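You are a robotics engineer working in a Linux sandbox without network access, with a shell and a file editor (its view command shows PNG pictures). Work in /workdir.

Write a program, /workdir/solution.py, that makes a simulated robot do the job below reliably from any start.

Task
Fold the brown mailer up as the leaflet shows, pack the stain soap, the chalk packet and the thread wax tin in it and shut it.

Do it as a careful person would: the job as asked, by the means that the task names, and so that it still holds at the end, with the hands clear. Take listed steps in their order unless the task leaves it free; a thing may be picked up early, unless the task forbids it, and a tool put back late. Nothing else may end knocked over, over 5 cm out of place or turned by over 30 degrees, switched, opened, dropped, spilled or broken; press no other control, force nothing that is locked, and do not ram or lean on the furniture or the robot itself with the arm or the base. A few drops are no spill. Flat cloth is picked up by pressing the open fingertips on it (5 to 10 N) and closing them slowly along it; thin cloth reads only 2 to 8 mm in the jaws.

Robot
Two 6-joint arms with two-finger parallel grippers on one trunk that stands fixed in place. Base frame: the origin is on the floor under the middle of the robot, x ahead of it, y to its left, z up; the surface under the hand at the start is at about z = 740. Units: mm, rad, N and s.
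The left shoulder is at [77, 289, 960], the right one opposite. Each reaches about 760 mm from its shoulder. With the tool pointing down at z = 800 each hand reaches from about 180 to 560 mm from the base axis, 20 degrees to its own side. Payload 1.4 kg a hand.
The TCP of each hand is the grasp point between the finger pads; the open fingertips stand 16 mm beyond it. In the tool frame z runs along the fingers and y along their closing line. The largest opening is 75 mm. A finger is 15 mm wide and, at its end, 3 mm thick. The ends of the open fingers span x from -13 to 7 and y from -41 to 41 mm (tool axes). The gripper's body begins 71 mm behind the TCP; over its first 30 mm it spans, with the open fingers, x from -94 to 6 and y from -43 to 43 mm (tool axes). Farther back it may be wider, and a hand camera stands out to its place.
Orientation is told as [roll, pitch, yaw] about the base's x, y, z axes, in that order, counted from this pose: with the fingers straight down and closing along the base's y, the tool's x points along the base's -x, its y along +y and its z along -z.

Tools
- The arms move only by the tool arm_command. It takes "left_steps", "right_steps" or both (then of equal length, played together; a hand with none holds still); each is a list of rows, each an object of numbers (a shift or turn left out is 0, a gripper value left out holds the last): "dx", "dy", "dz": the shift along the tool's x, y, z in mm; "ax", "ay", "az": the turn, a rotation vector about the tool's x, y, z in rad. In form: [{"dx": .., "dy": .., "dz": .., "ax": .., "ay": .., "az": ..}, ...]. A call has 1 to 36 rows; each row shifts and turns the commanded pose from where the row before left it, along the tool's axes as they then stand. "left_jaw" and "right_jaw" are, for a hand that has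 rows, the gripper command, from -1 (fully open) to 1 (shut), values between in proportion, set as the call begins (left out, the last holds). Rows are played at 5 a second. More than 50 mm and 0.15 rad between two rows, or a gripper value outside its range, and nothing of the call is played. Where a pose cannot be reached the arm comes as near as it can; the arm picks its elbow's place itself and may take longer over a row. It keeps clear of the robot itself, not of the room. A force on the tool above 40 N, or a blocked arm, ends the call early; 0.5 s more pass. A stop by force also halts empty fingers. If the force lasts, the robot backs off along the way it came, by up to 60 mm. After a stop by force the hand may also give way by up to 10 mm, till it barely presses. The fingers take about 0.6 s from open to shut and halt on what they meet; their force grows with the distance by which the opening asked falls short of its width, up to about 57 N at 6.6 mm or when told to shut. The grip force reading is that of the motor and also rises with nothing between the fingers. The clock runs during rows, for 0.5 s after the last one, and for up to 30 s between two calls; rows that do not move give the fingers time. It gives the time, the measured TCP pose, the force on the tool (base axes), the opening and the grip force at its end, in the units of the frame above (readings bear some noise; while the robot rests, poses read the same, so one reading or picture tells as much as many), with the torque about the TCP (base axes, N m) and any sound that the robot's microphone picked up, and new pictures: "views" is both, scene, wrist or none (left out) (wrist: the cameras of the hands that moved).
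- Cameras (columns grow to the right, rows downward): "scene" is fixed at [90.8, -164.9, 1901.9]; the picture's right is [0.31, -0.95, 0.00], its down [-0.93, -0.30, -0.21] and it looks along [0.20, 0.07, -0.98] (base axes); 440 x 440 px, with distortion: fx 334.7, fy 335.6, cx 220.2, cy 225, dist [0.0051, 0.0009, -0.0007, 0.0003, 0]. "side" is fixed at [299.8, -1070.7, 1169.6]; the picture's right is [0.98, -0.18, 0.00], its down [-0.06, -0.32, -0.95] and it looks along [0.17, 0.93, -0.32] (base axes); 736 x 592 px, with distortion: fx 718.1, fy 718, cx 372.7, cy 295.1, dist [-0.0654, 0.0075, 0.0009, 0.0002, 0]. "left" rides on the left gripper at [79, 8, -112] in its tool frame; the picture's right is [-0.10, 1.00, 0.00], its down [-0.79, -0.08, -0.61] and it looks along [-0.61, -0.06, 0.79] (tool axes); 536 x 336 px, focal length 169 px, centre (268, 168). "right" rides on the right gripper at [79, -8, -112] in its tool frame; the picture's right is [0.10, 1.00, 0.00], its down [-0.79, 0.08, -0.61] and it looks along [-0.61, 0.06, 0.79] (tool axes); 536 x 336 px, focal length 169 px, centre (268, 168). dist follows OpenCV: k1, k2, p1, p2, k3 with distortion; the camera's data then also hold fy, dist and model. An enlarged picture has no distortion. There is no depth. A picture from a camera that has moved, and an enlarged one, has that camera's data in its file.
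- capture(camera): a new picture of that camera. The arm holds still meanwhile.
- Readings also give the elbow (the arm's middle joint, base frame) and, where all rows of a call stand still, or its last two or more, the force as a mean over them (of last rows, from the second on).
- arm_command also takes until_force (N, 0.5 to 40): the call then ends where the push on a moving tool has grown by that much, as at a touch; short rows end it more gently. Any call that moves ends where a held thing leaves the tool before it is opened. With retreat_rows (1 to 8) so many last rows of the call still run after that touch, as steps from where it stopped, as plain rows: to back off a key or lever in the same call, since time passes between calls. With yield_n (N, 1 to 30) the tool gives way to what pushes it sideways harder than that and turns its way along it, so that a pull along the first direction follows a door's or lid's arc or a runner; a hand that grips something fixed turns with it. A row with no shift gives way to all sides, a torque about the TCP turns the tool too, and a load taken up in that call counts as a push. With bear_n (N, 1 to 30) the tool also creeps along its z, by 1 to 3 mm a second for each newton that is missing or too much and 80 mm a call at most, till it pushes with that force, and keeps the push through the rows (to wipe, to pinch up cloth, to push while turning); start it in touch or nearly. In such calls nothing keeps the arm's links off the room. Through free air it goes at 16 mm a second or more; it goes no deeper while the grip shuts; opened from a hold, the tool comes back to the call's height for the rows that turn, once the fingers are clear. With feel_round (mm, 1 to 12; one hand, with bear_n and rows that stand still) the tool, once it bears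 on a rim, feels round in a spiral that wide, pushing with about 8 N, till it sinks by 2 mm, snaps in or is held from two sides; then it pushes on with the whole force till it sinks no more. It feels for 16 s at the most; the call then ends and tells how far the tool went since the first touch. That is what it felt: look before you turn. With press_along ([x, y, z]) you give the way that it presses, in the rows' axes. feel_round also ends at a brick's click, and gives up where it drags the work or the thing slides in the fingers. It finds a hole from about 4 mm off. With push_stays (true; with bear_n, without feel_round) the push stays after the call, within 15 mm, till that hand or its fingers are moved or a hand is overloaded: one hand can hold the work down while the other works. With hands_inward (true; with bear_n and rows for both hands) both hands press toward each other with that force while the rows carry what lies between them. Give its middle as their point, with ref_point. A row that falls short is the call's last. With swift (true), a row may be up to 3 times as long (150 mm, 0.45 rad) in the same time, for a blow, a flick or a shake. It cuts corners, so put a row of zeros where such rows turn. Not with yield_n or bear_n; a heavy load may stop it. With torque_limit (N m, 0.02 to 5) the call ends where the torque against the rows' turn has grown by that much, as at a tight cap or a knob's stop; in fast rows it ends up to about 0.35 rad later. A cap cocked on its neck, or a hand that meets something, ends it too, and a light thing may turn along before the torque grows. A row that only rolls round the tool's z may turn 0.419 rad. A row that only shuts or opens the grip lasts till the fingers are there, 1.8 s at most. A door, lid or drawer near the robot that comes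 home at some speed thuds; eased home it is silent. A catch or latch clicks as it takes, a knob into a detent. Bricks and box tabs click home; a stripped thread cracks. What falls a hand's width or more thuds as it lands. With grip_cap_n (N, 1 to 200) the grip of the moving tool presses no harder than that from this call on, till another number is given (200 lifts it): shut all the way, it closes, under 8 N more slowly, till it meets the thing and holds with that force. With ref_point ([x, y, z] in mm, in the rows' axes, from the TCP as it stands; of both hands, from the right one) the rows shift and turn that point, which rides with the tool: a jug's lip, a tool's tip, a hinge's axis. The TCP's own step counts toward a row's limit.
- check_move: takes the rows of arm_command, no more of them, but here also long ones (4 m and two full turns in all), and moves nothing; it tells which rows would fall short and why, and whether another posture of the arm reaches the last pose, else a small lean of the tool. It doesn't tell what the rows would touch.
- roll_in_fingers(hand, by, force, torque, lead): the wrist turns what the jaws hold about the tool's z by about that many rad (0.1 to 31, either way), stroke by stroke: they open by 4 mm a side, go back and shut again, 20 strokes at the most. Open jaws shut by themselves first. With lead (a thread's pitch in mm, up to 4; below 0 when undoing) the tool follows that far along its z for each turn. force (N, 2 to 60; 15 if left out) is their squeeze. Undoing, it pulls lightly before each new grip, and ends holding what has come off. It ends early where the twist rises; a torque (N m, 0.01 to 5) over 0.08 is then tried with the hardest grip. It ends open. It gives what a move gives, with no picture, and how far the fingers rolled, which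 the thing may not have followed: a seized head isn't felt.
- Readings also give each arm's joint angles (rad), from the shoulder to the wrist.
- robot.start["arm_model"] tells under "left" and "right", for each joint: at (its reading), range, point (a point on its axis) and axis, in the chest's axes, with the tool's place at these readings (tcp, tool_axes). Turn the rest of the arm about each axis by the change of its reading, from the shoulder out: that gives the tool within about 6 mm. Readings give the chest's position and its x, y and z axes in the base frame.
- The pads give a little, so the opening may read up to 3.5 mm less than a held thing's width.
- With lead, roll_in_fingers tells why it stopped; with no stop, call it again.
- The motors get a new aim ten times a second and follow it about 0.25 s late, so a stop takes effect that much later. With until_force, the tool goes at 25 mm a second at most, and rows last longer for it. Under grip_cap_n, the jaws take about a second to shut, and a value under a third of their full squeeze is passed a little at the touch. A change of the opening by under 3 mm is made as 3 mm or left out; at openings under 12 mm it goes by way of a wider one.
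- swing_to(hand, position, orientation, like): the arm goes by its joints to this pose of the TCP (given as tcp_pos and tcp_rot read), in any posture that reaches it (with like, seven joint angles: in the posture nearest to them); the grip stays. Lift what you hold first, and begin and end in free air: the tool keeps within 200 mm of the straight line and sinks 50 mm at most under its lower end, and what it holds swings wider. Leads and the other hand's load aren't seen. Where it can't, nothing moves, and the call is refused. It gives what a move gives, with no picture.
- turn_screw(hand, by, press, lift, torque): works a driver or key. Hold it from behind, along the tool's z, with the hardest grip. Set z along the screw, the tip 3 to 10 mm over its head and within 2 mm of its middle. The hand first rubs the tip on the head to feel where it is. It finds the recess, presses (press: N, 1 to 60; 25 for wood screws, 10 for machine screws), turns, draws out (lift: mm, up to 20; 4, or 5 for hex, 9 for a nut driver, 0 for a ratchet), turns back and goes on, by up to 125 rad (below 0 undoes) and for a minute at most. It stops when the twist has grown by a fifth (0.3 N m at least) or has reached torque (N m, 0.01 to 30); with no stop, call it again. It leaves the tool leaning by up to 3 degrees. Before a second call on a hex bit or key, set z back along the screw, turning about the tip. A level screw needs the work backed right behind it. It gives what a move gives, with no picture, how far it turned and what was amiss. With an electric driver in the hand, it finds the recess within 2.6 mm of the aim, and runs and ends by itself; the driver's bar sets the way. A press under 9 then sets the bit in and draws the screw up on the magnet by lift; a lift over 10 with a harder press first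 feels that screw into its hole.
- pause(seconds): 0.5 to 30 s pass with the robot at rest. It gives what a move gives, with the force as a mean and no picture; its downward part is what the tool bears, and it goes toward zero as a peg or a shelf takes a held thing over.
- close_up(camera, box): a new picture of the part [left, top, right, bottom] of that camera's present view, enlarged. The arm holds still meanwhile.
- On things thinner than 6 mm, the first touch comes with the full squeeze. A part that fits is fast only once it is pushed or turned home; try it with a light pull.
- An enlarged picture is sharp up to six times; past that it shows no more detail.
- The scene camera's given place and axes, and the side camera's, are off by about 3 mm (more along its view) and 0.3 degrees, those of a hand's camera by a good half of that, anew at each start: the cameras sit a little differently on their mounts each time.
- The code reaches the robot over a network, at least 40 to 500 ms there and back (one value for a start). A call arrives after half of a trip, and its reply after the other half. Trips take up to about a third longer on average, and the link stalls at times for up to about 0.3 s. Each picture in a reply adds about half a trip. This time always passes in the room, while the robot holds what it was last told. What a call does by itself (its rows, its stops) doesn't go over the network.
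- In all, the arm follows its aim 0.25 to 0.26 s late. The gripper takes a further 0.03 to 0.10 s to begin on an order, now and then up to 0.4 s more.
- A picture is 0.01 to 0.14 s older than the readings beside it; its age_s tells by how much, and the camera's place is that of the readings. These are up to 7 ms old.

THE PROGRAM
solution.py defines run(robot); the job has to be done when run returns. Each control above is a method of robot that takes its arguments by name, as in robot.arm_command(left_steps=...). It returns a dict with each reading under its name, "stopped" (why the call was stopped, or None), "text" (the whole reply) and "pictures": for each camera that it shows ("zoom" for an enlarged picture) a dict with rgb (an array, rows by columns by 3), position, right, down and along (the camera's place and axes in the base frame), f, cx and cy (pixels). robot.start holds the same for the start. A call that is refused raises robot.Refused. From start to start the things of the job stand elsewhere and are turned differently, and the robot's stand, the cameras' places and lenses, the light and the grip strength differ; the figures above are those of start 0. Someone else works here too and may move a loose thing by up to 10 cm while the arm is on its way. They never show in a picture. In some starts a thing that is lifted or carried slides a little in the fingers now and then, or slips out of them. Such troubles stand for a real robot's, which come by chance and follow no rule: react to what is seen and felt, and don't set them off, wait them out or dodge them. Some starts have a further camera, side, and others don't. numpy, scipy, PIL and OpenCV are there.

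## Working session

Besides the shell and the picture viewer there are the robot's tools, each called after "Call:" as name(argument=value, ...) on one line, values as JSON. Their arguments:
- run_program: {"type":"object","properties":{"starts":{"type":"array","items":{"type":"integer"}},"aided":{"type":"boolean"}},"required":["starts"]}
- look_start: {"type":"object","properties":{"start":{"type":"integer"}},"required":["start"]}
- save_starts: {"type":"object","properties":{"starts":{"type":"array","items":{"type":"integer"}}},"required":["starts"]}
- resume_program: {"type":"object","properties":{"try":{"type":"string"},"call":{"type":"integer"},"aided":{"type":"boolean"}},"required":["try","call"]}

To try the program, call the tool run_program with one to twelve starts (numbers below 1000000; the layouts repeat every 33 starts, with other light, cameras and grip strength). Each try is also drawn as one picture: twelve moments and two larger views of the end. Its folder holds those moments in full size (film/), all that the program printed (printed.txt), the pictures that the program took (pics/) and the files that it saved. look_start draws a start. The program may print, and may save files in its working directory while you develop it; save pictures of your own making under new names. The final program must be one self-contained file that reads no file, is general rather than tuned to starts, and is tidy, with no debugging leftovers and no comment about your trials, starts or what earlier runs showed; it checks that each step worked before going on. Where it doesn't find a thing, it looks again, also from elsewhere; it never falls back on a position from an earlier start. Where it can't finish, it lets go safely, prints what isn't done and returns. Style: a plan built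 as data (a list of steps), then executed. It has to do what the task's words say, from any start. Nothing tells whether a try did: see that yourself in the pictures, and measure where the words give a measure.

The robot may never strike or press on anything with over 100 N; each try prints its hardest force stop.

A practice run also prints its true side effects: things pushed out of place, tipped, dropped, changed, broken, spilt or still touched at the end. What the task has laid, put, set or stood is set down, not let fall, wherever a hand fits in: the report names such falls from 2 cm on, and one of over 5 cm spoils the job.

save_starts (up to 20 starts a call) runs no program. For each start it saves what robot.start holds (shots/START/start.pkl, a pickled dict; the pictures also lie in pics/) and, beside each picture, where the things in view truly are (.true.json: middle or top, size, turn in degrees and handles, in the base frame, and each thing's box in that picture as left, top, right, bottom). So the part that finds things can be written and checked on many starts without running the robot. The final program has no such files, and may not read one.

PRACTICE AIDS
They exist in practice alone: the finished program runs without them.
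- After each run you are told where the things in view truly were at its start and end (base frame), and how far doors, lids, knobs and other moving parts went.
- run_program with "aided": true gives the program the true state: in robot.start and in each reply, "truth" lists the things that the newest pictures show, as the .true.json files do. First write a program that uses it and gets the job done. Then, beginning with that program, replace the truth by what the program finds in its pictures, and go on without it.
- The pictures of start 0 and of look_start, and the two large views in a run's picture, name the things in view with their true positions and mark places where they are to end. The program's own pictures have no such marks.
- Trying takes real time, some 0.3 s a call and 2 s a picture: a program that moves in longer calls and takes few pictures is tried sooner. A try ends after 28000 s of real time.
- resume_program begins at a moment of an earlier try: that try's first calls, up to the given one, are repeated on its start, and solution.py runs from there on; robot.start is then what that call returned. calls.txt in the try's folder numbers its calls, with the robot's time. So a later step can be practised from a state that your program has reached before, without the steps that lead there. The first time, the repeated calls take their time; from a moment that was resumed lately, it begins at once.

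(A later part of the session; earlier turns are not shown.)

```bash
cd /workdir; cat src/40_arm.py
```

```text
# ---------------------------------------------------------------- the arms

TIP = Pose((0, 0, 16))
DOWN = np.diag([-1.0, 1.0, -1.0])
JOINTS = [0, 1, 3, 4, 5, 6]


class Arm:
    """One arm's kinematics, its calibration and what it was last told.

    Poses are those of the point between the fingertips.
    """

    PLAY = np.radians([0.23, 0.07, 0.03, 0.05, 0.09, 0.07])
    SAG = np.radians([0, 0.04, 0.05, 0.6, 1.05, 0])
    STIFFNESS = vec(80, 80, 80, 10, 10, 10)
    BIAS = np.radians([0, -0.4, -0.1, -0.2, 0, 0])
    # joint zeros, base shift, base tilt, camera shift, camera turn, extra sag
    SPREAD = np.r_[0.02, 0.02, 0.02, 0.04, 0.04, 0.04, 12, 8, 5, 0.01, 0.025, [1.7] * 3, [0.004] * 3, 0.001, 0.005]

    def __init__(self, name, start):
        self.name = name
        model = start["arm_model"][name]
        self.zero = np.array(model["at"])[JOINTS]
        self.low, self.high = np.array(model["range"])[JOINTS].T
        chest = Pose(start["chest position"], np.array(start["chest axes"]).T)
        self.points = chest(np.array(model["point"])[JOINTS])
        self.axes = np.array([unit(chest.r @ a) for a in np.array(model["axis"])[JOINTS]])
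        u, _, v = np.linalg.svd(np.array(model["tool_axes"]).T)
        self.home = chest * Pose(model["tcp"], u @ v) * TIP
        self.errors = np.zeros(len(self.SPREAD))
        self.sightings = []
        self.read(start)
        self.mount = self.nominal(self.q).inverse() * View(start["pictures"][name]).pose
        self.stand()

    def stand(self):
        """Take the arm as it stands for what it is told."""
        self.aim, self.sent = self.q.copy(), self.q.copy()
        self.way, self.trim, self.push = np.zeros((3, 6))
        self.goal = self.pose()

    def read(self, reply):
        self.q = np.array(reply[self.name + "_joint angles"])[JOINTS]
        self.width = reply[self.name + "_grip_width"]
        self.force = np.array(reply[self.name + "_wrist_force"])

    def chain(self, q):
        """The tip's pose, and the joints' points and axes."""
        p, r, points, axes = np.zeros(3), np.eye(3), [], []
        for point, axis, angle in zip(self.points, self.axes, q - self.zero):
            o, a = p + r @ point, r @ axis
            step = rot(a * angle)
            p, r = o + step @ (p - o), step @ r
            points.append(o)
            axes.append(a)
        return Pose(p, r) * self.home, np.array(points), np.array(axes)

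    def nominal(self, q):
        return self.chain(q)[0]

    def weight(self, q):
        """The torque of the arm's own weight on each joint."""
        tip, points, axes = self.chain(q)
        masses = np.array([(points[1] + points[2]) / 2, (points[2] + points[3]) / 2, points[4], tip((-40, 0, -126))])
        carried = np.array([[0, 0, 0, 0], [1.2, 1, 0.7, 0.8], [0, 1, 0.7, 0.8], [0, 0, 0.7, 0.8],
                            [0, 0, 0, 0.8], [0, 0, 0, 0.8]])
        levers = carried @ masses - carried.sum(1)[:, None] * points
        return -0.00981 * (levers[:, 1] * axes[:, 0] - levers[:, 0] * axes[:, 1])

    def true(self, q, play=0, errors=None, weight=None):
        """Where the tip really is at these readings."""
        e = self.errors if errors is None else errors
        weight = self.weight(q) if weight is None else weight
        sag = (self.SAG + vec(0, e[17], 0, e[18], 0, 0)) * weight
        tip = self.nominal(q + e[:6] + sag - self.PLAY * play)
        tilt = rot(vec(e[9], e[10], 0))
        return Pose(self.points[0] + e[6:9] + tilt @ (tip.p - self.points[0]), tilt @ tip.r)

    def play(self):
        return np.clip((self.sent - self.q) / vec(0.004, 0.01, 0.01, 0.01, 0.01, 0.01), -1, 1)

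    def strain(self):
        """The torque that each joint surely puts on the world, beyond its friction."""
        lag, drag = self.sent - self.q - self.BIAS, self.drag(self.q)
        return self.STIFFNESS * (lag - np.clip(lag, -drag, drag))

    def pose(self):
        return self.true(self.q, self.play(), weight=self.weight(self.q) - self.strain())

    def torques(self, q, push):
        return self.jacobian(q).T @ push / 1000

    def felt(self):
        """The force that the tip puts on the world; its part across the fingers is the surer one."""
        trust = 1 / (self.STIFFNESS * self.drag(self.q))
        lever = self.jacobian(self.q)[:3].T / 1000
        torque = self.STIFFNESS * (self.sent - self.q - self.BIAS - self.drag(self.q) * self.way)
        return np.linalg.lstsq(lever * trust[:, None], torque * trust, rcond=None)[0]

    def lens(self, errors=None):
        e = self.errors if errors is None else errors
        return self.mount.nudged(e[11:17])

    def jacobian(self, q):
        tip, points, axes = self.chain(q)
        return np.vstack([np.cross(axes, tip.p - points).T, axes.T])

    def solve(self, pose, q, push=np.zeros(6), margin=0.07):
        """The readings near q at which the tip is at this pose, or None."""
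        for _ in range(25):
            miss = self.true(q, weight=self.weight(q) - self.torques(q, push)).twist_to(pose)
            if np.abs(miss[:3]).max() < 0.05 and np.abs(miss[3:]).max() < 3e-4:
                return q if (q > self.low + margin).all() and (q < self.high - margin).all() and q[2] > 0.35 else None
            step = np.linalg.lstsq(self.jacobian(q), miss, rcond=None)[0]
            q = q + step * min(1, 0.4 / np.abs(step).max())
        return None

    def slack(self, pose):
        """How many degrees the joints stay off their limits at this pose; below zero where the hand cannot go."""
        q = self.solve(pose, self.zero)
        x, _, z = pose([(87, 0, -136), (-44, 0, -100), (-44, 0, -212)]).T
        if q is None or (np.hypot(np.maximum(x - 135, 0), np.maximum(np.abs(z - 900) - 25, 0)) < (50, 75, 65)).any():
            return -1
        return np.degrees(min((q - self.low).min(), (self.high - q).min(), q[2] - 0.25))

    def drag(self, q):
        """By how much each joint trails its command for friction."""
        return np.radians([0.25, np.clip(0.175 * self.weight(q)[1] - 0.3, 0.5, 2), 0.9, 0.8, 0.85, 0.85])

    def command(self):
        """The joint command that brings the arm to rest at its aim."""
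        spring = self.torques(self.aim, self.push) / self.STIFFNESS
        return self.aim + self.drag(self.aim) * self.way + self.trim + self.BIAS + spring

    def learn(self, lens, information):
        """Refit the calibration with one more measured pose of the hand's camera."""
        spread = 0.3 * np.linalg.inv(information) + np.diag(np.repeat((0.5, 0.0015), 3) ** 2)
        self.sightings.append((self.q, self.play(), self.weight(self.q), lens,
                               np.linalg.cholesky(np.linalg.inv(spread)).T))

        def misses(scaled):
            e = scaled * self.SPREAD
            return np.concatenate([scaled] + [w @ (self.true(q, play, e, weight) * self.lens(e)).twist_to(seen)
                                              for q, play, weight, seen, w in self.sightings])

        fit = least_squares(misses, self.errors / self.SPREAD, loss="soft_l1", f_scale=2, max_nfev=12)
        self.errors = fit.x * self.SPREAD
        self.goal = self.true(self.aim)


def between(start, waypoints, step, angle):
    """Poses from start through the waypoints, at most step mm and angle rad apart."""
    poses = []
    for goal in waypoints:
        twist = start.twist_to(goal)
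        n = max(1, int(np.ceil(max(np.linalg.norm(twist[:3]) / step, np.linalg.norm(twist[3:]) / angle) - 1e-6)))
        poses += [start.nudged(twist * (i + 1) / n) for i in range(n)]
        start = goal
    return poses


class Waypoint(namedtuple("Waypoint", "pose wrench")):
    """A pose of the fingertips, and the force and torque (N mm) that they are to put on the world there."""

    def __new__(cls, pose, force=(0, 0, 0), torque=(0, 0, 0)):
        return super().__new__(cls, pose, np.r_[force, torque].astype(float))

    def shifted(self, by):
        return Waypoint(self.pose.shifted(by))


class Body:
    """Moves the two arms and takes pictures."""

    def __init__(self, robot):
        self.robot = robot
        self.arms = {h: Arm(h, robot.start) for h in HANDS}
        self.lenses = {camera: View(robot.start["pictures"][camera]) for camera in CAMERAS}
        self.overhead = self.lenses["scene"].pose

    def play(self, commands, jaws=None, rest=0, **options):
        """Send joint commands, one list for each hand that moves, as rows."""
        n = max(len(c) for c in commands.values()) + rest
        commands = {h: c + c[-1:] * (n - len(c)) for h, c in commands.items()}
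        tracks = {h: [self.arms[h].nominal(q) * TIP.inverse() for q in [self.arms[h].sent] + c] for h, c in commands.items()}
        rows, sources = {h: [] for h in commands}, []
        for i in range(n):
            parts = max(len(between(t[i], [t[i + 1]], 48, 0.145)) for t in tracks.values())
            sources += [i] * parts
            for h, t in tracks.items():
                poses = [t[i].nudged(t[i].twist_to(t[i + 1]) * k / parts) for k in range(parts + 1)]
                for a, b in zip(poses, poses[1:]):
                    step = a.inverse() * b
                    rows[h].append(dict(zip(("dx", "dy", "dz", "ax", "ay", "az"),
                                            np.r_[step.p, rotvec(step.r)].tolist())))
        grips = {h + "_jaw": float(np.clip(1 - opening / 37.5, -1, 1)) for h, opening in (jaws or {}).items()}
        for i in range(0, len(sources), 36):
            reply = self.robot.arm_command(**{h + "_steps": r[i:i + 36] for h, r in rows.items()}, **grips, **options)
            for arm in self.arms.values():
                arm.read(reply)
            short = [key for key in reply if "as far as" in key]
            if reply["stopped"] or short:
                told = {h: [arm.sent] for h, arm in self.arms.items()}
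                for h in HANDS if reply["stopped"] else commands:
                    self.arms[h].sent = self.arms[h].q.copy()
                let_go = re.search(r"row (\d+).*held thing left", reply["stopped"] or "")
                if let_go:
                    done = sources[min(i + int(let_go[1]), len(sources)) - 1]
                    return self.play({**told, **{h: c[done:] for h, c in commands.items()}}, jaws, 1, **options)
                for h in HANDS if reply["stopped"] else commands:
                    self.arms[h].stand()
                raise Failed(f"an arm was stopped: {reply['stopped'] or short}")
        for h, c in commands.items():
            self.arms[h].sent = c[-1]

    def drive(self, plans, **options):
        """Play each hand's list of (joint angles, pose, wrench)."""
        commands = {h: [] for h in plans}
        for h, plan in plans.items():
            arm = self.arms[h]
            for q, arm.goal, arm.push in plan:
                arm.way = np.clip(arm.way + (q - arm.aim) / 0.004, -1, 1)
                arm.trim = arm.trim * np.exp(-np.abs(q - arm.aim).max() / 0.9)
                arm.aim = q
                commands[h].append(arm.command())
        self.play(commands, **options)

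    def travel(self, ways, **options):
        """Take each hand by its joints through poses in free air."""
        plans = {}
        for h, waypoints in ways.items():
            arm, plans[h] = self.arms[h], []
            q = arm.aim
            for goal, _ in waypoints:
                end = arm.solve(goal, arm.zero)
                if end is None:
                    raise Failed(f"the {h} hand cannot reach {goal.p.round()}")
                n = int(np.abs(end - q).max() / 0.1) + 1
                plans[h] += [(q + (end - q) * t, goal, np.zeros(6)) for t in np.arange(1, n + 1) / n]
                q = end
        self.drive(plans, **options)

    def move(self, ways, step=25, **options):
        """Take each hand straight from waypoint to waypoint."""
        plans = {}
        for h, waypoints in ways.items():
            arm, plans[h] = self.arms[h], []
            q, pose, push = arm.aim, arm.goal, arm.push
            for goal, force in waypoints:
                twist = pose.twist_to(goal)
                n = int(np.ceil(max(np.linalg.norm(twist[:3]) / step, np.linalg.norm(twist[3:]) / 0.1,
                                    np.linalg.norm((force - push)[:3]) / 3, 1e-3)))
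                for t in np.arange(1, n + 1) / n:
                    q = arm.solve(pose.nudged(twist * t), q, push + (force - push) * t)
                    if q is None:
                        raise Failed(f"the {h} hand cannot reach {goal.p.round()}")
                    plans[h].append((q, pose.nudged(twist * t), push + (force - push) * t))
                pose, push = goal, force
        self.drive(plans, **options)

    def follow(self, hand, waypoints, step=10, gain=0.7, most=3, **options):
        """Take a hand through its waypoints, making up at each for what it missed, with at most so many newtons."""
        arm = self.arms[hand]
        for waypoint in waypoints:
            self.move({hand: [waypoint]}, step, **options)
            lag = np.linalg.solve(arm.jacobian(arm.q), arm.pose().twist_to(arm.goal))
            limit = most * vec(0.5, 0.5, 0.4, 0.25, 0.2, 0.06) / arm.STIFFNESS + arm.drag(arm.aim)
            arm.trim = np.clip(arm.trim + gain * lag, -limit, limit)

    def grip(self, hand, opening, rest=3, **options):
        self.play({hand: [self.arms[hand].sent]}, {hand: opening}, rest, **options)

    def camera(self, name):
        return self.overhead if name == "scene" else self.arms[name].pose() * self.arms[name].lens()

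    def view(self, camera, points=None):
        """A new picture: the whole of it, or an enlarged part that holds these points."""
        if points is None:
            reply, name = self.robot.capture(camera=camera), camera
        else:
            whole = self.lenses[camera]
            uv, size = whole.project(points, self.camera(camera)), vec(*whole.rgb.shape[1::-1])
            low, high = np.clip(uv.min(0), 0, size), np.clip(uv.max(0), 0, size)
            half = np.maximum((high - low) / 2, size / 12)
            middle = np.clip((low + high) / 2, half, size - half)
            box = np.r_[middle - half, middle + half].astype(int).tolist()
            reply, name = self.robot.close_up(camera=camera, box=box), "zoom"
        return View(reply["pictures"][name], self.camera(camera))
```

```bash
cd /workdir; cat src/50_job.py
```

```text
# ---------------------------------------------------------------- ways to hold the hands

def facing(yaw, lean=0, towards=0):
    """A tool orientation: fingers down and turned by yaw, then leant so that the tips lead towards an azimuth."""
    return turn(turn(Z, towards) @ -Y, lean) @ turn(Z, yaw) @ DOWN


def pointing(lean_x, lean_y, camera):
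    """A tool orientation whose tips lead by these angles along x and y, with the hand's camera towards a direction."""
    z = unit((np.tan(np.radians(lean_x)), np.tan(np.radians(lean_y)), -1))
    y = unit(np.cross(z, camera))
    return np.c_[np.cross(y, z), y, z]


def side(hand):
    """The sign of the mailer's x on a hand's side, once the mailer faces the robot."""
    return 1 if hand == "right" else -1


def other(hand):
    return HANDS[hand == "left"]


def leaning(hand, outward, backward, camera=-90):
    """`pointing` as the right hand would, with the camera towards an azimuth; the left hand's is the mirror image."""
    return pointing(side(hand) * outward, backward, turn(Z, camera) @ X * (side(hand), 1, 1))


def from_shoulder(hand, points):
    return np.asarray(points)[..., :2] - (60, -300 * side(hand))


def natural(hand, point):
    """The pose in which a hand reaches a point most easily."""
    out = from_shoulder(hand, point)
    return Pose(point, facing(azimuth(out), max(20, (np.linalg.norm(out) - 440) / 4.5), azimuth(out)))


def along(value, table):
    """Interpolates the row of a table whose first column has this value."""
    table = np.array(table, float)
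    return [np.interp(value, table[:, 0], column) for column in table.T[1:]]


# ---------------------------------------------------------------- where the mailer goes

MIDDLE = vec(0, 55, 0)


def _press_spots():
    polygons = [np.array(p[3], np.float32) for p in PANELS.values()]
    return np.array([(x, y, CARD) for x in range(-225, 226, 15) for y in range(-112, 300, 15)
                     if max(cv2.pointPolygonTest(g, (x, y), True) for g in polygons) > 14])


PRESS_SPOTS = _press_spots()


def slide_path(start, goal, turning):
    """Poses of the blank while it turns about its middle and that middle goes straight."""
    a, b = start(MIDDLE), goal(MIDDLE)
    n = int(max(abs(turning) / 4, np.linalg.norm(b - a) / 10)) + 1
    return [on_table(*(a + (b - a) * t)[:2], start.yaw + turning * t) * Pose(-MIDDLE) for t in np.arange(n + 1) / n]


def crowding(table, poses):
    """A cost that grows as the flat blank comes near other things."""
    rims = np.array([pose(BLANK_RIM[0][::4]) for pose in poses])
    return (np.maximum(0, 40 - table.room(rims).min(1)) ** 2).sum()


def raising_place(table):
    """Where the blank lies while its front and back walls are raised: askew, so that each hand reaches one of them."""
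    x = np.clip(table.low[0] + 80, 378, 400)
    places = {(dx, dy): on_table(x - dx, dy - 20, -28) for dx, dy in product((0, 10), range(0, 81, 10))}
    return places[min(places, key=lambda d: np.hypot(*d) + crowding(table, [places[d]]))]


def working_place(table):
    """Where the mailer stands for the rest of the job: square in front of the robot."""
    return on_table(np.interp(table.low[0], (150, 200, 310, 350), (375, 395, 395, 425)), 0, -90)


def plan_slide(table, start, goal):
    """The blank's best path from start to goal, straight or by way of a place with room to turn."""
    short = wrap(goal.yaw - start.yaw)
    paths = []
    for turning in [short] + [short - 360 * np.sign(short)] * int(abs(short) > 100):
        paths.append(slide_path(start, goal, turning))
        for x, y, share in product(range(0, 81, 40), range(-40, 121, 40), (0, 0.5)):
            via = on_table(max(350, table.low[0] + 110) + x, y, start.yaw + share * turning) * Pose(-MIDDLE)
            paths.append(slide_path(start, via, share * turning) + slide_path(via, goal, (1 - share) * turning)[1:])
    return min(paths, key=lambda path: crowding(table, path) + 30 * len(path))


# ---------------------------------------------------------------- the job

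def sight_pose(hand, x, y, z, yaw, lean, towards):
    """A pose given for the left hand; the right hand's is the mirror image."""
    s = -side(hand)
    return Pose((x, s * y, z), facing(s * yaw, lean, s * towards))


WATCH = (280, 250, 1040, -45, 35, -45)
ASIDE = (180, 520, 970, 30, 5, 30)


class Work:
    """What is known of the scene, and the moves that all steps share. Points are in the mailer's frame."""

    def __init__(self, robot):
        self.body = Body(robot)
        self.arms = self.body.arms
        self.box, self.table = None, None
        self.shape = dict.fromkeys(PANELS, 0)
        self.places = {}

    def park(self, sight=WATCH, hands=HANDS):
        poses = {h: sight_pose(h, *sight) for h in hands}
        ways = {h: [Waypoint(pose)] for h, pose in poses.items() if np.linalg.norm(self.arms[h].goal.p - pose.p) > 15}
        if ways:
            self.body.travel(ways, jaws=dict.fromkeys(ways, 75), rest=1)

    def look(self, *loose):
        """Find the mailer, and the angles of some creases."""
        self.park()
        poses = panel_poses(self.box, self.shape)
        around = np.concatenate([corners(name, pose, 0) for name, pose in poses.items()])
        around = (around[:, None] + cuboid((-25, -25, 0), (25, 25, 0))).reshape(-1, 3)
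        self.views = [self.body.view(camera, around) for camera in CAMERAS[:3 if loose else 1]]
        self.box, _, share = fit_mailer(self.views[0], self.box, self.shape, (), 40)

    def tip(self, point, r, finger=(0, 0, 0), force=(0, 0, 0)):
        """The waypoint that puts a point of the fingers at a point with a force."""
        pose, force = self.box * Pose(point, r) * Pose(-np.asarray(finger)), self.box.r @ force
        return Waypoint(pose, force, np.cross(pose.r @ finger, force))

    def panel(self, name, angles={}):
        return panel_poses(Pose(), {**self.shape, **angles})[name]

    def against(self, name, spot, angles, r, finger=(0, 0, 0), across=0, inward=0):
        """The waypoint that pushes a spot of a panel's outer face, across the panel and towards its crease."""
        pose = self.panel(name, angles)
        point = pose(spot)
        point[2] = max(point[2], 0)
        return self.tip(point, r, finger, pose.r @ (across * Z + inward * np.cross(PANELS[name][2], Z)))

    def where(self, hand, finger=(0, 0, 0)):
        return self.box.inverse()(self.arms[hand].pose()(finger))

    def hold(self, hand, point, r, force=22):
        """Press a flat panel on the table with shut fingertips."""
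        point = vec(*point, CARD)
        self.body.travel({hand: [self.tip(point - 90 * r[:, 2] + 30 * Z, r)]}, jaws={hand: 0})
        self.body.move({hand: [self.tip(point + 20 * Z, r), self.tip(point + 4 * Z, r),
                               self.tip(point, r, force=-force * Z)]}, step=15)

    def pinch_front(self, hand, force):
        """Take the front wall between the fingers, set it upright and press the mailer on the table by it."""
        s = side(hand)
        spot, r = self.panel("front", {"front": 87})((58 * s, -104, 1.5)), leaning(hand, -24, 3, 0)
        self.body.travel({hand: [self.tip(spot + (120 * s, -15, 110), r), self.tip(spot - 70 * r[:, 2], r)]}, jaws={hand: 44})
        self.body.follow(hand, [self.tip(spot - back * r[:, 2], r) for back in (40, 15, 0)])
        self.body.grip(hand, 0)
        if not 0.8 < self.arms[hand].width < 6:
            raise Failed("the front wall is not between the fingers")
        self.body.move({hand: [self.tip(spot, r, force=-force * Z)]})
        self.shape["front"] = 87

    def withdraw(self, hand, by=90, opening=None):
        """Take the load off, open the fingers if told to, and draw back along them."""
        rest = Waypoint(self.arms[hand].goal)
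        if opening:
            self.body.move({hand: [rest]}, step=5)
            self.body.grip(hand, opening, grip_cap_n=200)
        self.body.move({hand: [rest, rest.shifted(12 * Z), rest.shifted(12 * Z - by * rest.pose.r[:, 2])]}, rest=2)

    def let_go(self):
        """After a trouble: take the load off both hands, free the fingers and draw them back."""
        for hand in sorted(HANDS, key=lambda h: np.linalg.norm(self.arms[h].push[:3])):
            arm = self.arms[hand]
            if arm.goal.p[2] < TABLE + 200:
                try:
                    self.withdraw(hand, 70, min(75, arm.width + 25) if 0.8 < arm.width else None)
                except (Failed, self.body.robot.Refused) as trouble:
                    print(f"The {hand} hand does not draw back freely: {trouble}.")

    def catch(self, hand, edge, inward, r, finger):
        """Set a fingertip on the table outside a flat panel's edge and slide it in; whether it met the edge."""
        edge = vec(*edge, 0)
        for gap in (5, 8, 11):
            start = edge - gap * inward
            self.body.move({hand: [self.tip(start + 25 * Z, r, finger), self.tip(start + 8 * Z, r, finger)]}, step=15)
            self.body.move({hand: [self.tip(start, r, finger), self.tip(start, r, finger, -4 * Z)]}, step=3)
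            landed = self.where(hand, finger)
            goal = landed + inward * ((edge - landed) @ inward)
            self.body.move({hand: [self.tip(landed, r, finger, 1.5 * inward - 4 * Z),
                                   self.tip(goal, r, finger, 3 * inward - 4 * Z),
                                   self.tip(goal, r, finger, 5 * inward - 4 * Z)]}, step=2, rest=1)
            caught = self.where(hand, finger)
            if (edge - landed) @ inward > -1 and (caught - edge) @ inward < 6 and caught[2] - landed[2] < 2:
                return True
            self.body.move({hand: [self.tip(caught - 12 * inward + 3 * Z, r, finger)]})
        return False


# ---- getting ready

SIGHTS = [(330, 200, 900, 0, 10, -30), (360, 120, 830, -70, 10, -60), (300, 90, 850, -120, 25, -90),
          (400, 60, 820, 20, 35, 0), (380, 0, 830, -40, 35, -100), (280, 60, 820, 40, 5, 0),
          (380, 180, 810, -20, 25, -120)]
CLOSE_SIGHTS = [(400, 150, 800, -10, 45, -85), (400, 20, 810, 80, 25, -40), (440, 90, 830, -90, 30, -30),
                (360, 60, 800, -25, 45, -35), WATCH]


def survey(work):
    """Find the blank and the table, and correct the overhead camera's pose by the blank."""
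    work.park(ASIDE)
    whole = work.body.view("scene")
    rough, share = search_blank(whole)
    if share < 0.6:
        raise Failed("the blank is not in the picture")
    view = work.body.view("scene", rough(cuboid((-270, -150, 0), (270, 330, 0))))
    given = view.pose = work.body.lenses["scene"].pose
    fit_to_blank(view, rough, 12)
    seen = given * view.pose.inverse() * rough
    middle = seen(MIDDLE)
    middle = given.p + (middle - given.p) * (TABLE - given.p[2]) / (middle[2] - given.p[2])
    work.box = on_table(*middle[:2], seen.yaw) * Pose(-MIDDLE)
    view.pose = given
    fit_to_blank(view, work.box, 5, (4, 0.005))
    whole.pose = work.body.overhead = view.pose
    work.table = Table(whole, work.box)
    found = {item: find_item(whole, item, work.table.low, work.table.high, tolerance=16) for item in ITEMS}
    work.places = {item: pose for item, pose in found.items() if pose}


def calibrate(work, hand, sights):
    """Learn where a hand truly is from its camera's pictures of the flat blank."""
    arm, before = work.arms[hand], work.box
    known, errors = list(arm.sightings), arm.errors
    for pose in [sight_pose(hand, *sight) for sight in sights]:
        if arm.solve(pose, arm.zero) is None:
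            continue
        work.body.travel({hand: [Waypoint(pose)]}, rest=2)
        view = work.body.view(hand)
        agree, information = fit_to_blank(view, work.box, 25 if len(arm.sightings) < 3 else 12)
        if agree > 50:
            arm.learn(view.pose, information)
    work.look()
    if np.abs(work.box(BLANK_RIM[0]) - before(BLANK_RIM[0])).max() > 5:
        arm.sightings, arm.errors = known, errors
        raise Failed("the blank moved while it served as the reference")
    if len(arm.sightings) < 3:
        raise Failed(f"the {hand} hand's camera does not see the blank")


def slide_stroke(work, path):
    """Press on the flat blank with both hands and take it as far along a path as they reach."""
    tracks = np.array([pose(PRESS_SPOTS) for pose in path])
    room = {}
    for h in HANDS:
        out = np.linalg.norm(from_shoulder(h, tracks), axis=-1)
        room[h] = np.minimum.reduce([590 - out, out - 250, tracks[..., 0] - max(work.table.low[0] + 25, 300)])
    apart = np.linalg.norm(PRESS_SPOTS[:, None] - PRESS_SPOTS, axis=-1) - 200
    across = tracks[:, :, None, 1] - tracks[:, None, :, 1] - 180
    margin = np.minimum(np.minimum(room["left"][:, :, None], room["right"][:, None]), np.minimum(apart, across))
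    margin = np.minimum.accumulate(margin)
    last = int((margin.max((1, 2)) >= 0).sum()) - 1
    if last < 1:
        raise Failed("the blank is out of reach")
    ways = {h: tracks[:last + 1, i] for h, i in zip(HANDS, np.unravel_index(margin[last].argmax(), apart.shape))}

    def at(hand, point, height=0, force=(0, 0, 0)):
        return Waypoint(natural(hand, point).shifted(height * Z), force)

    work.body.travel({h: [at(h, w[0], 60)] for h, w in ways.items()}, jaws=dict.fromkeys(HANDS, 0))
    work.body.move({h: [at(h, w[0], 10), at(h, w[0], 0, -10 * Z)] for h, w in ways.items()}, step=12)
    work.body.move({h: [at(h, p, 0, 5 * unit(d) - 10 * Z) for p, d in zip(w, np.gradient(w, axis=0))]
                    for h, w in ways.items()}, step=40)
    work.body.move({h: [at(h, w[-1], 0, -8 * Z), at(h, w[-1], 5), at(h, w[-1], 60)] for h, w in ways.items()})
    work.box = path[last]


def slide_blank(work):
    goal = raising_place(work.table)
    for _ in range(8):
        if np.linalg.norm(work.box.p - goal.p) < 15 and abs(wrap(work.box.yaw - goal.yaw)) < 4:
            return
        slide_stroke(work, plan_slide(work.table, work.box, goal))
        work.look()
    raise Failed("the blank does not slide into place")
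```

```bash
cd /workdir; cat src/60_items.py src/80_plan.py src/90_run.py
```

```text
# ---- handling the things

GRASP_HEIGHT = 7


def spot_item(work, item):
    """Where a thing lies; if that is not known, look for it with all cameras, and with the hands moved about."""
    for sight, camera in product((WATCH, ASIDE, (330, 330, 980, 0, 15, 0)), CAMERAS):
        if work.places.get(item):
            return work.places[item]
        work.park(sight)
        work.places[item] = find_item(work.body.view(camera), item, work.table.low, work.table.high, tolerance=16)
    raise Failed(f"the {item.name} is not to be seen")


def glance(work, hand, item, near):
    """Look for a thing near a pose through a hand's camera."""
    work.places[item] = find_item(work.body.view(hand), item, near.p[:2] - 160, near.p[:2] + 160, tolerance=16)
    return work.places[item]


def neighbours(work, item):
    return [(i, pose) for i, pose in work.places.items() if pose and i != item]


def hand_for(pose):
    return "left" if pose.p[1] > 0 else "right"


def hover(grasp):
    return Waypoint(grasp.shifted(45 * Z - 55 * grasp.r[:, 2]))


def plan_grasp(work, item, pose, packing):
    """The grasp across a thing's width: at its packing lean, or at any lean and a little askew. None if there is none."""
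    if packing and pose.p[0] < 270:
        return None
    hand = hand_for(pose)
    arm, outward = work.arms[hand], azimuth(from_shoulder(hand, pose.p))
    if item.length == item.width:
        choices = [(abs(off) / 3, outward + off, 0) for off in (0, 30, -30, 60, -60)]
    else:
        quarters = (0, 90, 180, 270) if item.length < 60 else (0, 180)
        choices = [(abs(wrap(pose.yaw + quarter - outward)) / 10 + abs(skew), pose.yaw + quarter + skew, skew)
                   for quarter, skew in product(quarters, (0,) if packing else (0, 10, -10, 18, -18))]
    leans = [item.lean] if packing else [item.lean, -15, 0, 10, 20, 30, 41]
    for _, yaw, _, lean in sorted((cost + abs(lean - item.lean) / 8, yaw, skew, lean)
                                  for (cost, yaw, skew), lean in product(choices, leans)):
        grasp = Pose(pose.p + GRASP_HEIGHT * Z, facing(yaw, lean, yaw))
        fingers = grasp([(x, y, 0) for x in (-12, 6) for y in (-44, 44)])
        if all(gap_to(i, p, fingers).min() > 3 for i, p in neighbours(work, item)) \
                and min(arm.slack(grasp), arm.slack(hover(grasp).pose)) > 8:
            return grasp
    return None


def pick(work, item, packing):
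    """Take a thing after a last look through the hand's camera.

    Returns the hand and its pose in the thing's frame, or None if the thing does not lie as it was thought to.
    """
    hand, planned = hand_for(work.places[item]), plan_grasp(work, item, work.places[item], packing)
    work.park(hands=[other(hand)])
    work.body.travel({hand: [hover(planned)]}, jaws={hand: 75}, rest=1)
    pose = glance(work, hand, item, planned)
    grasp = pose and plan_grasp(work, item, pose, packing)
    if not grasp or np.linalg.norm(planned.twist_to(grasp) / np.repeat((25, 0.6), 3)) > 1:
        return None
    work.body.follow(hand, [Waypoint(grasp.shifted(up * Z - back * grasp.r[:, 2]))
                            for up, back in ((35, 20), (28, 5), (18, 0), (8, 0), (0, 0))])
    work.body.grip(hand, 0, rest=6, grip_cap_n=25)
    check_held(work, hand, item)
    return hand, Pose(GRASP_HEIGHT * Z, turn(Z, 90 - azimuth(grasp.r[:, 1])) @ grasp.r)


def check_held(work, hand, item):
    if not item.width - 6 < work.arms[hand].width < item.width + 20:
        work.places[item] = None
        raise Failed(f"the {item.name} is not between the fingers")


def carry(work, hand, item, waypoints, step=25):
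    for waypoint in waypoints:
        work.body.move({hand: [waypoint]}, step)
        check_held(work, hand, item)


def drag(work, item, swept):
    """Draw a thing that is too far off for a grasp towards the shoulder, with the fingertips on its top."""
    pose = work.places[item]
    hand = hand_for(pose)
    out = vec(*unit(from_shoulder(hand, pose.p)), 0)
    start = pose.p + item.height * Z - 8 * out
    way = pose.p - np.outer(range(0, 121, 20), out)
    for neighbour in [i for i, p in neighbours(work, item) if gap_to(i, p, way).min() < 55]:
        set_aside(work, neighbour, np.r_[swept, way + 25 * np.cross(out, Z), way - 25 * np.cross(out, Z)])
    lean = np.clip((np.linalg.norm(from_shoulder(hand, start)) - 400) / 5, 20, 58)
    r = turn(np.cross(out, Z), lean) @ facing(azimuth(out) - 90 * side(hand))
    work.body.travel({hand: [Waypoint(Pose(start + 30 * Z - 60 * r[:, 2], r))]}, jaws={hand: 0})
    work.body.follow(hand, [Waypoint(Pose(start + h * Z - b * r[:, 2], r)) for h, b in ((20, 20), (12, 5), (6, 0))])
    work.body.move({hand: [Waypoint(Pose(start, r), -5 * Z), Waypoint(Pose(start - 120 * out, r), -5 * Z - 3 * out)]}, 8)
    work.withdraw(hand, 60)
    work.places[item] = None


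def swept_points(work):
    """Points of the table that the mailer will pass over or stand on."""
    first, second = raising_place(work.table), working_place(work.table)
    poses = plan_slide(work.table, work.box, first)[::2] + slide_path(first, second, second.yaw - first.yaw)[::2]
    fingers = [first([(40, -160, 0), (-10, 350, 0)]), second([(-300, -10, 0), (300, -10, 0)])]
    return np.concatenate(fingers + [pose(np.r_[BLANK_RIM[0][::5], PRESS_SPOTS[::4]]) for pose in poses + [first, second]])


def waiting_place(work, item, hand, grip, swept):
    """A free place for a thing, where the hand that holds it can put it down and later take it for packing."""
    spots = np.array([(x, -side(hand) * y, TABLE) for x, y in product(range(290, 620, 15), range(290, 560, 15))])
    gaps = [np.linalg.norm(spots[:, None] - swept, axis=-1).min(1) - 75, work.table.room(spots) - 130,
            work.table.inset(spots) - 50, spots[:, 0] - work.table.low[0] - 85]
    gaps += [np.linalg.norm(spots - pose.p, axis=1) - 105 for _, pose in neighbours(work, item)]
    merit = np.minimum(np.min(gaps, 0), 15) - np.abs(np.linalg.norm(from_shoulder(hand, spots), axis=1) - 350) / 30 \
        - np.linalg.norm(spots - work.places[item].p, axis=1) / 60
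    for spot, askew in product(spots[np.argsort(-merit)[:60]], (0, 35, 60)):
        pose = on_table(*spot[:2], azimuth(from_shoulder(hand, spot)) + askew * side(hand))
        if work.arms[hand].slack(pose * grip) > 10 and plan_grasp(work, item, pose.shifted(-15 * X), True):
            return pose
    raise Failed(f"there is no free place for the {item.name}")


def set_aside(work, item, swept):
    """See to it that a thing lies clear of the swept points, where it can be taken for packing."""
    gap = 35
    for _ in range(7):
        pose = spot_item(work, item)
        if gap_to(item, pose, swept).min() > gap and plan_grasp(work, item, pose, True):
            return
        if plan_grasp(work, item, pose, False) is None:
            drag(work, item, swept)
        elif taken := pick(work, item, False):
            hand, grip = taken
            place = waiting_place(work, item, hand, grip, swept)
            down, held = Waypoint(place * grip), work.arms[hand].goal
            carry(work, hand, item, [Waypoint(held.shifted(24 * Z - 8 * held.r[:, 2])), down.shifted(28 * Z)])
            carry(work, hand, item, [down.shifted(6 * Z), Waypoint(down.pose, -3 * Z)], 6)
            work.withdraw(hand, 70, 75)
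            glance(work, hand, item, place)
            gap = 10
    raise Failed(f"the {item.name} does not get to a free place")


def clear_table(work):
    places = {item: spot_item(work, item) for item in ITEMS}
    swept = swept_points(work)
    for item in sorted(ITEMS, key=lambda i: np.linalg.norm(from_shoulder(hand_for(places[i]), places[i].p))):
        set_aside(work, item, swept)
    work.look()


def pack(work, item):
    """Set a thing on the mailer's floor; next to a side wall it goes down on its inner edge first."""
    for _ in range(4):
        set_aside(work, item, work.box(cuboid((-100, -60, 0), (100, 60, 0))))
        if taken := pick(work, item, True):
            break
    else:
        raise Failed(f"the {item.name} is not where a hand can take it")
    hand, grip = taken
    s, held = side(hand), work.arms[hand].goal
    flat = Pose((*item.spot, CARD), turn(Z, 90))
    down = Waypoint(work.box * hinge(flat.p + np.sign(item.roll) * item.width / 2 * X, Y, item.roll) * flat * grip)
    beside = Waypoint(work.box * Pose((215 * s, -45, 95), flat.r) * grip)
    above = Waypoint(work.box * Pose((item.spot[0], min(item.spot[1], -15), 95), flat.r) * grip)
    carry(work, hand, item, [Waypoint(held.shifted(24 * Z)), beside, above, down.shifted(80 * Z)])
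    work.body.follow(hand, [down.shifted(h * Z) for h in (65, 50, 36, 26, 14, 5)])
    check_held(work, hand, item)
    work.body.move({hand: [Waypoint(down.pose, -3 * Z)]}, 3, rest=1)
    work.body.move({hand: [down]})
    work.body.grip(hand, work.arms[hand].width + 11, grip_cap_n=200)
    work.body.move({hand: [down.shifted(25 * Z), down.shifted(90 * Z), above, beside]}, 15)
    work.places[item] = None
    work.look("lid")


# ---------------------------------------------------------------- the plan

PLAN = [
    ("find the blank", survey),
    *[(f"calibrate the {hand} arm", calibrate, hand, SIGHTS) for hand in HANDS],
    ("clear the table round the blank", clear_table),
    ("slide the blank within reach", slide_blank),
    *[(f"refine the {hand} arm's calibration", calibrate, hand, CLOSE_SIGHTS) for hand in HANDS],
    ("fold the front wall up", fold_front),
    ("raise the back wall", raise_back),
    ("fold the back wall up", fold_back),
    ("turn the mailer to face the robot", place_mailer),
    *[(f"fold the {hand} ears in", fold_ears, hand) for hand in ("right", "left")],
    ("bend the lid out of the way", open_lid),
    *[(f"roll the {hand} side wall in", roll_side, hand) for hand in ("right", "left")],
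    *[(f"pack the {item.name}", pack, item) for item in ITEMS],
    *[(f"fold the {hand} wing", fold_wing, hand) for hand in ("right", "left")],
    ("fold the tuck and shut the lid", shut_lid, "right"),
]


def attempt(work, name, step, *arguments):
    """Carry out one step, beginning it anew after a trouble. Returns whether it was done."""
    for again in range(3):
        try:
            if again and work.table:
                work.look()
            step(work, *arguments)
            return True
        except (Failed, work.body.robot.Refused) as trouble:
            print(f"Trouble at '{name}': {trouble}.")
            work.let_go()
    return False


def run(robot):
    work = Work(robot)
    for index, entry in enumerate(PLAN):
        if not attempt(work, *entry):
            print("Not done:", "; ".join(name for name, *_ in PLAN[index:]))
            return
    print("The mailer is folded, packed and shut.")
```

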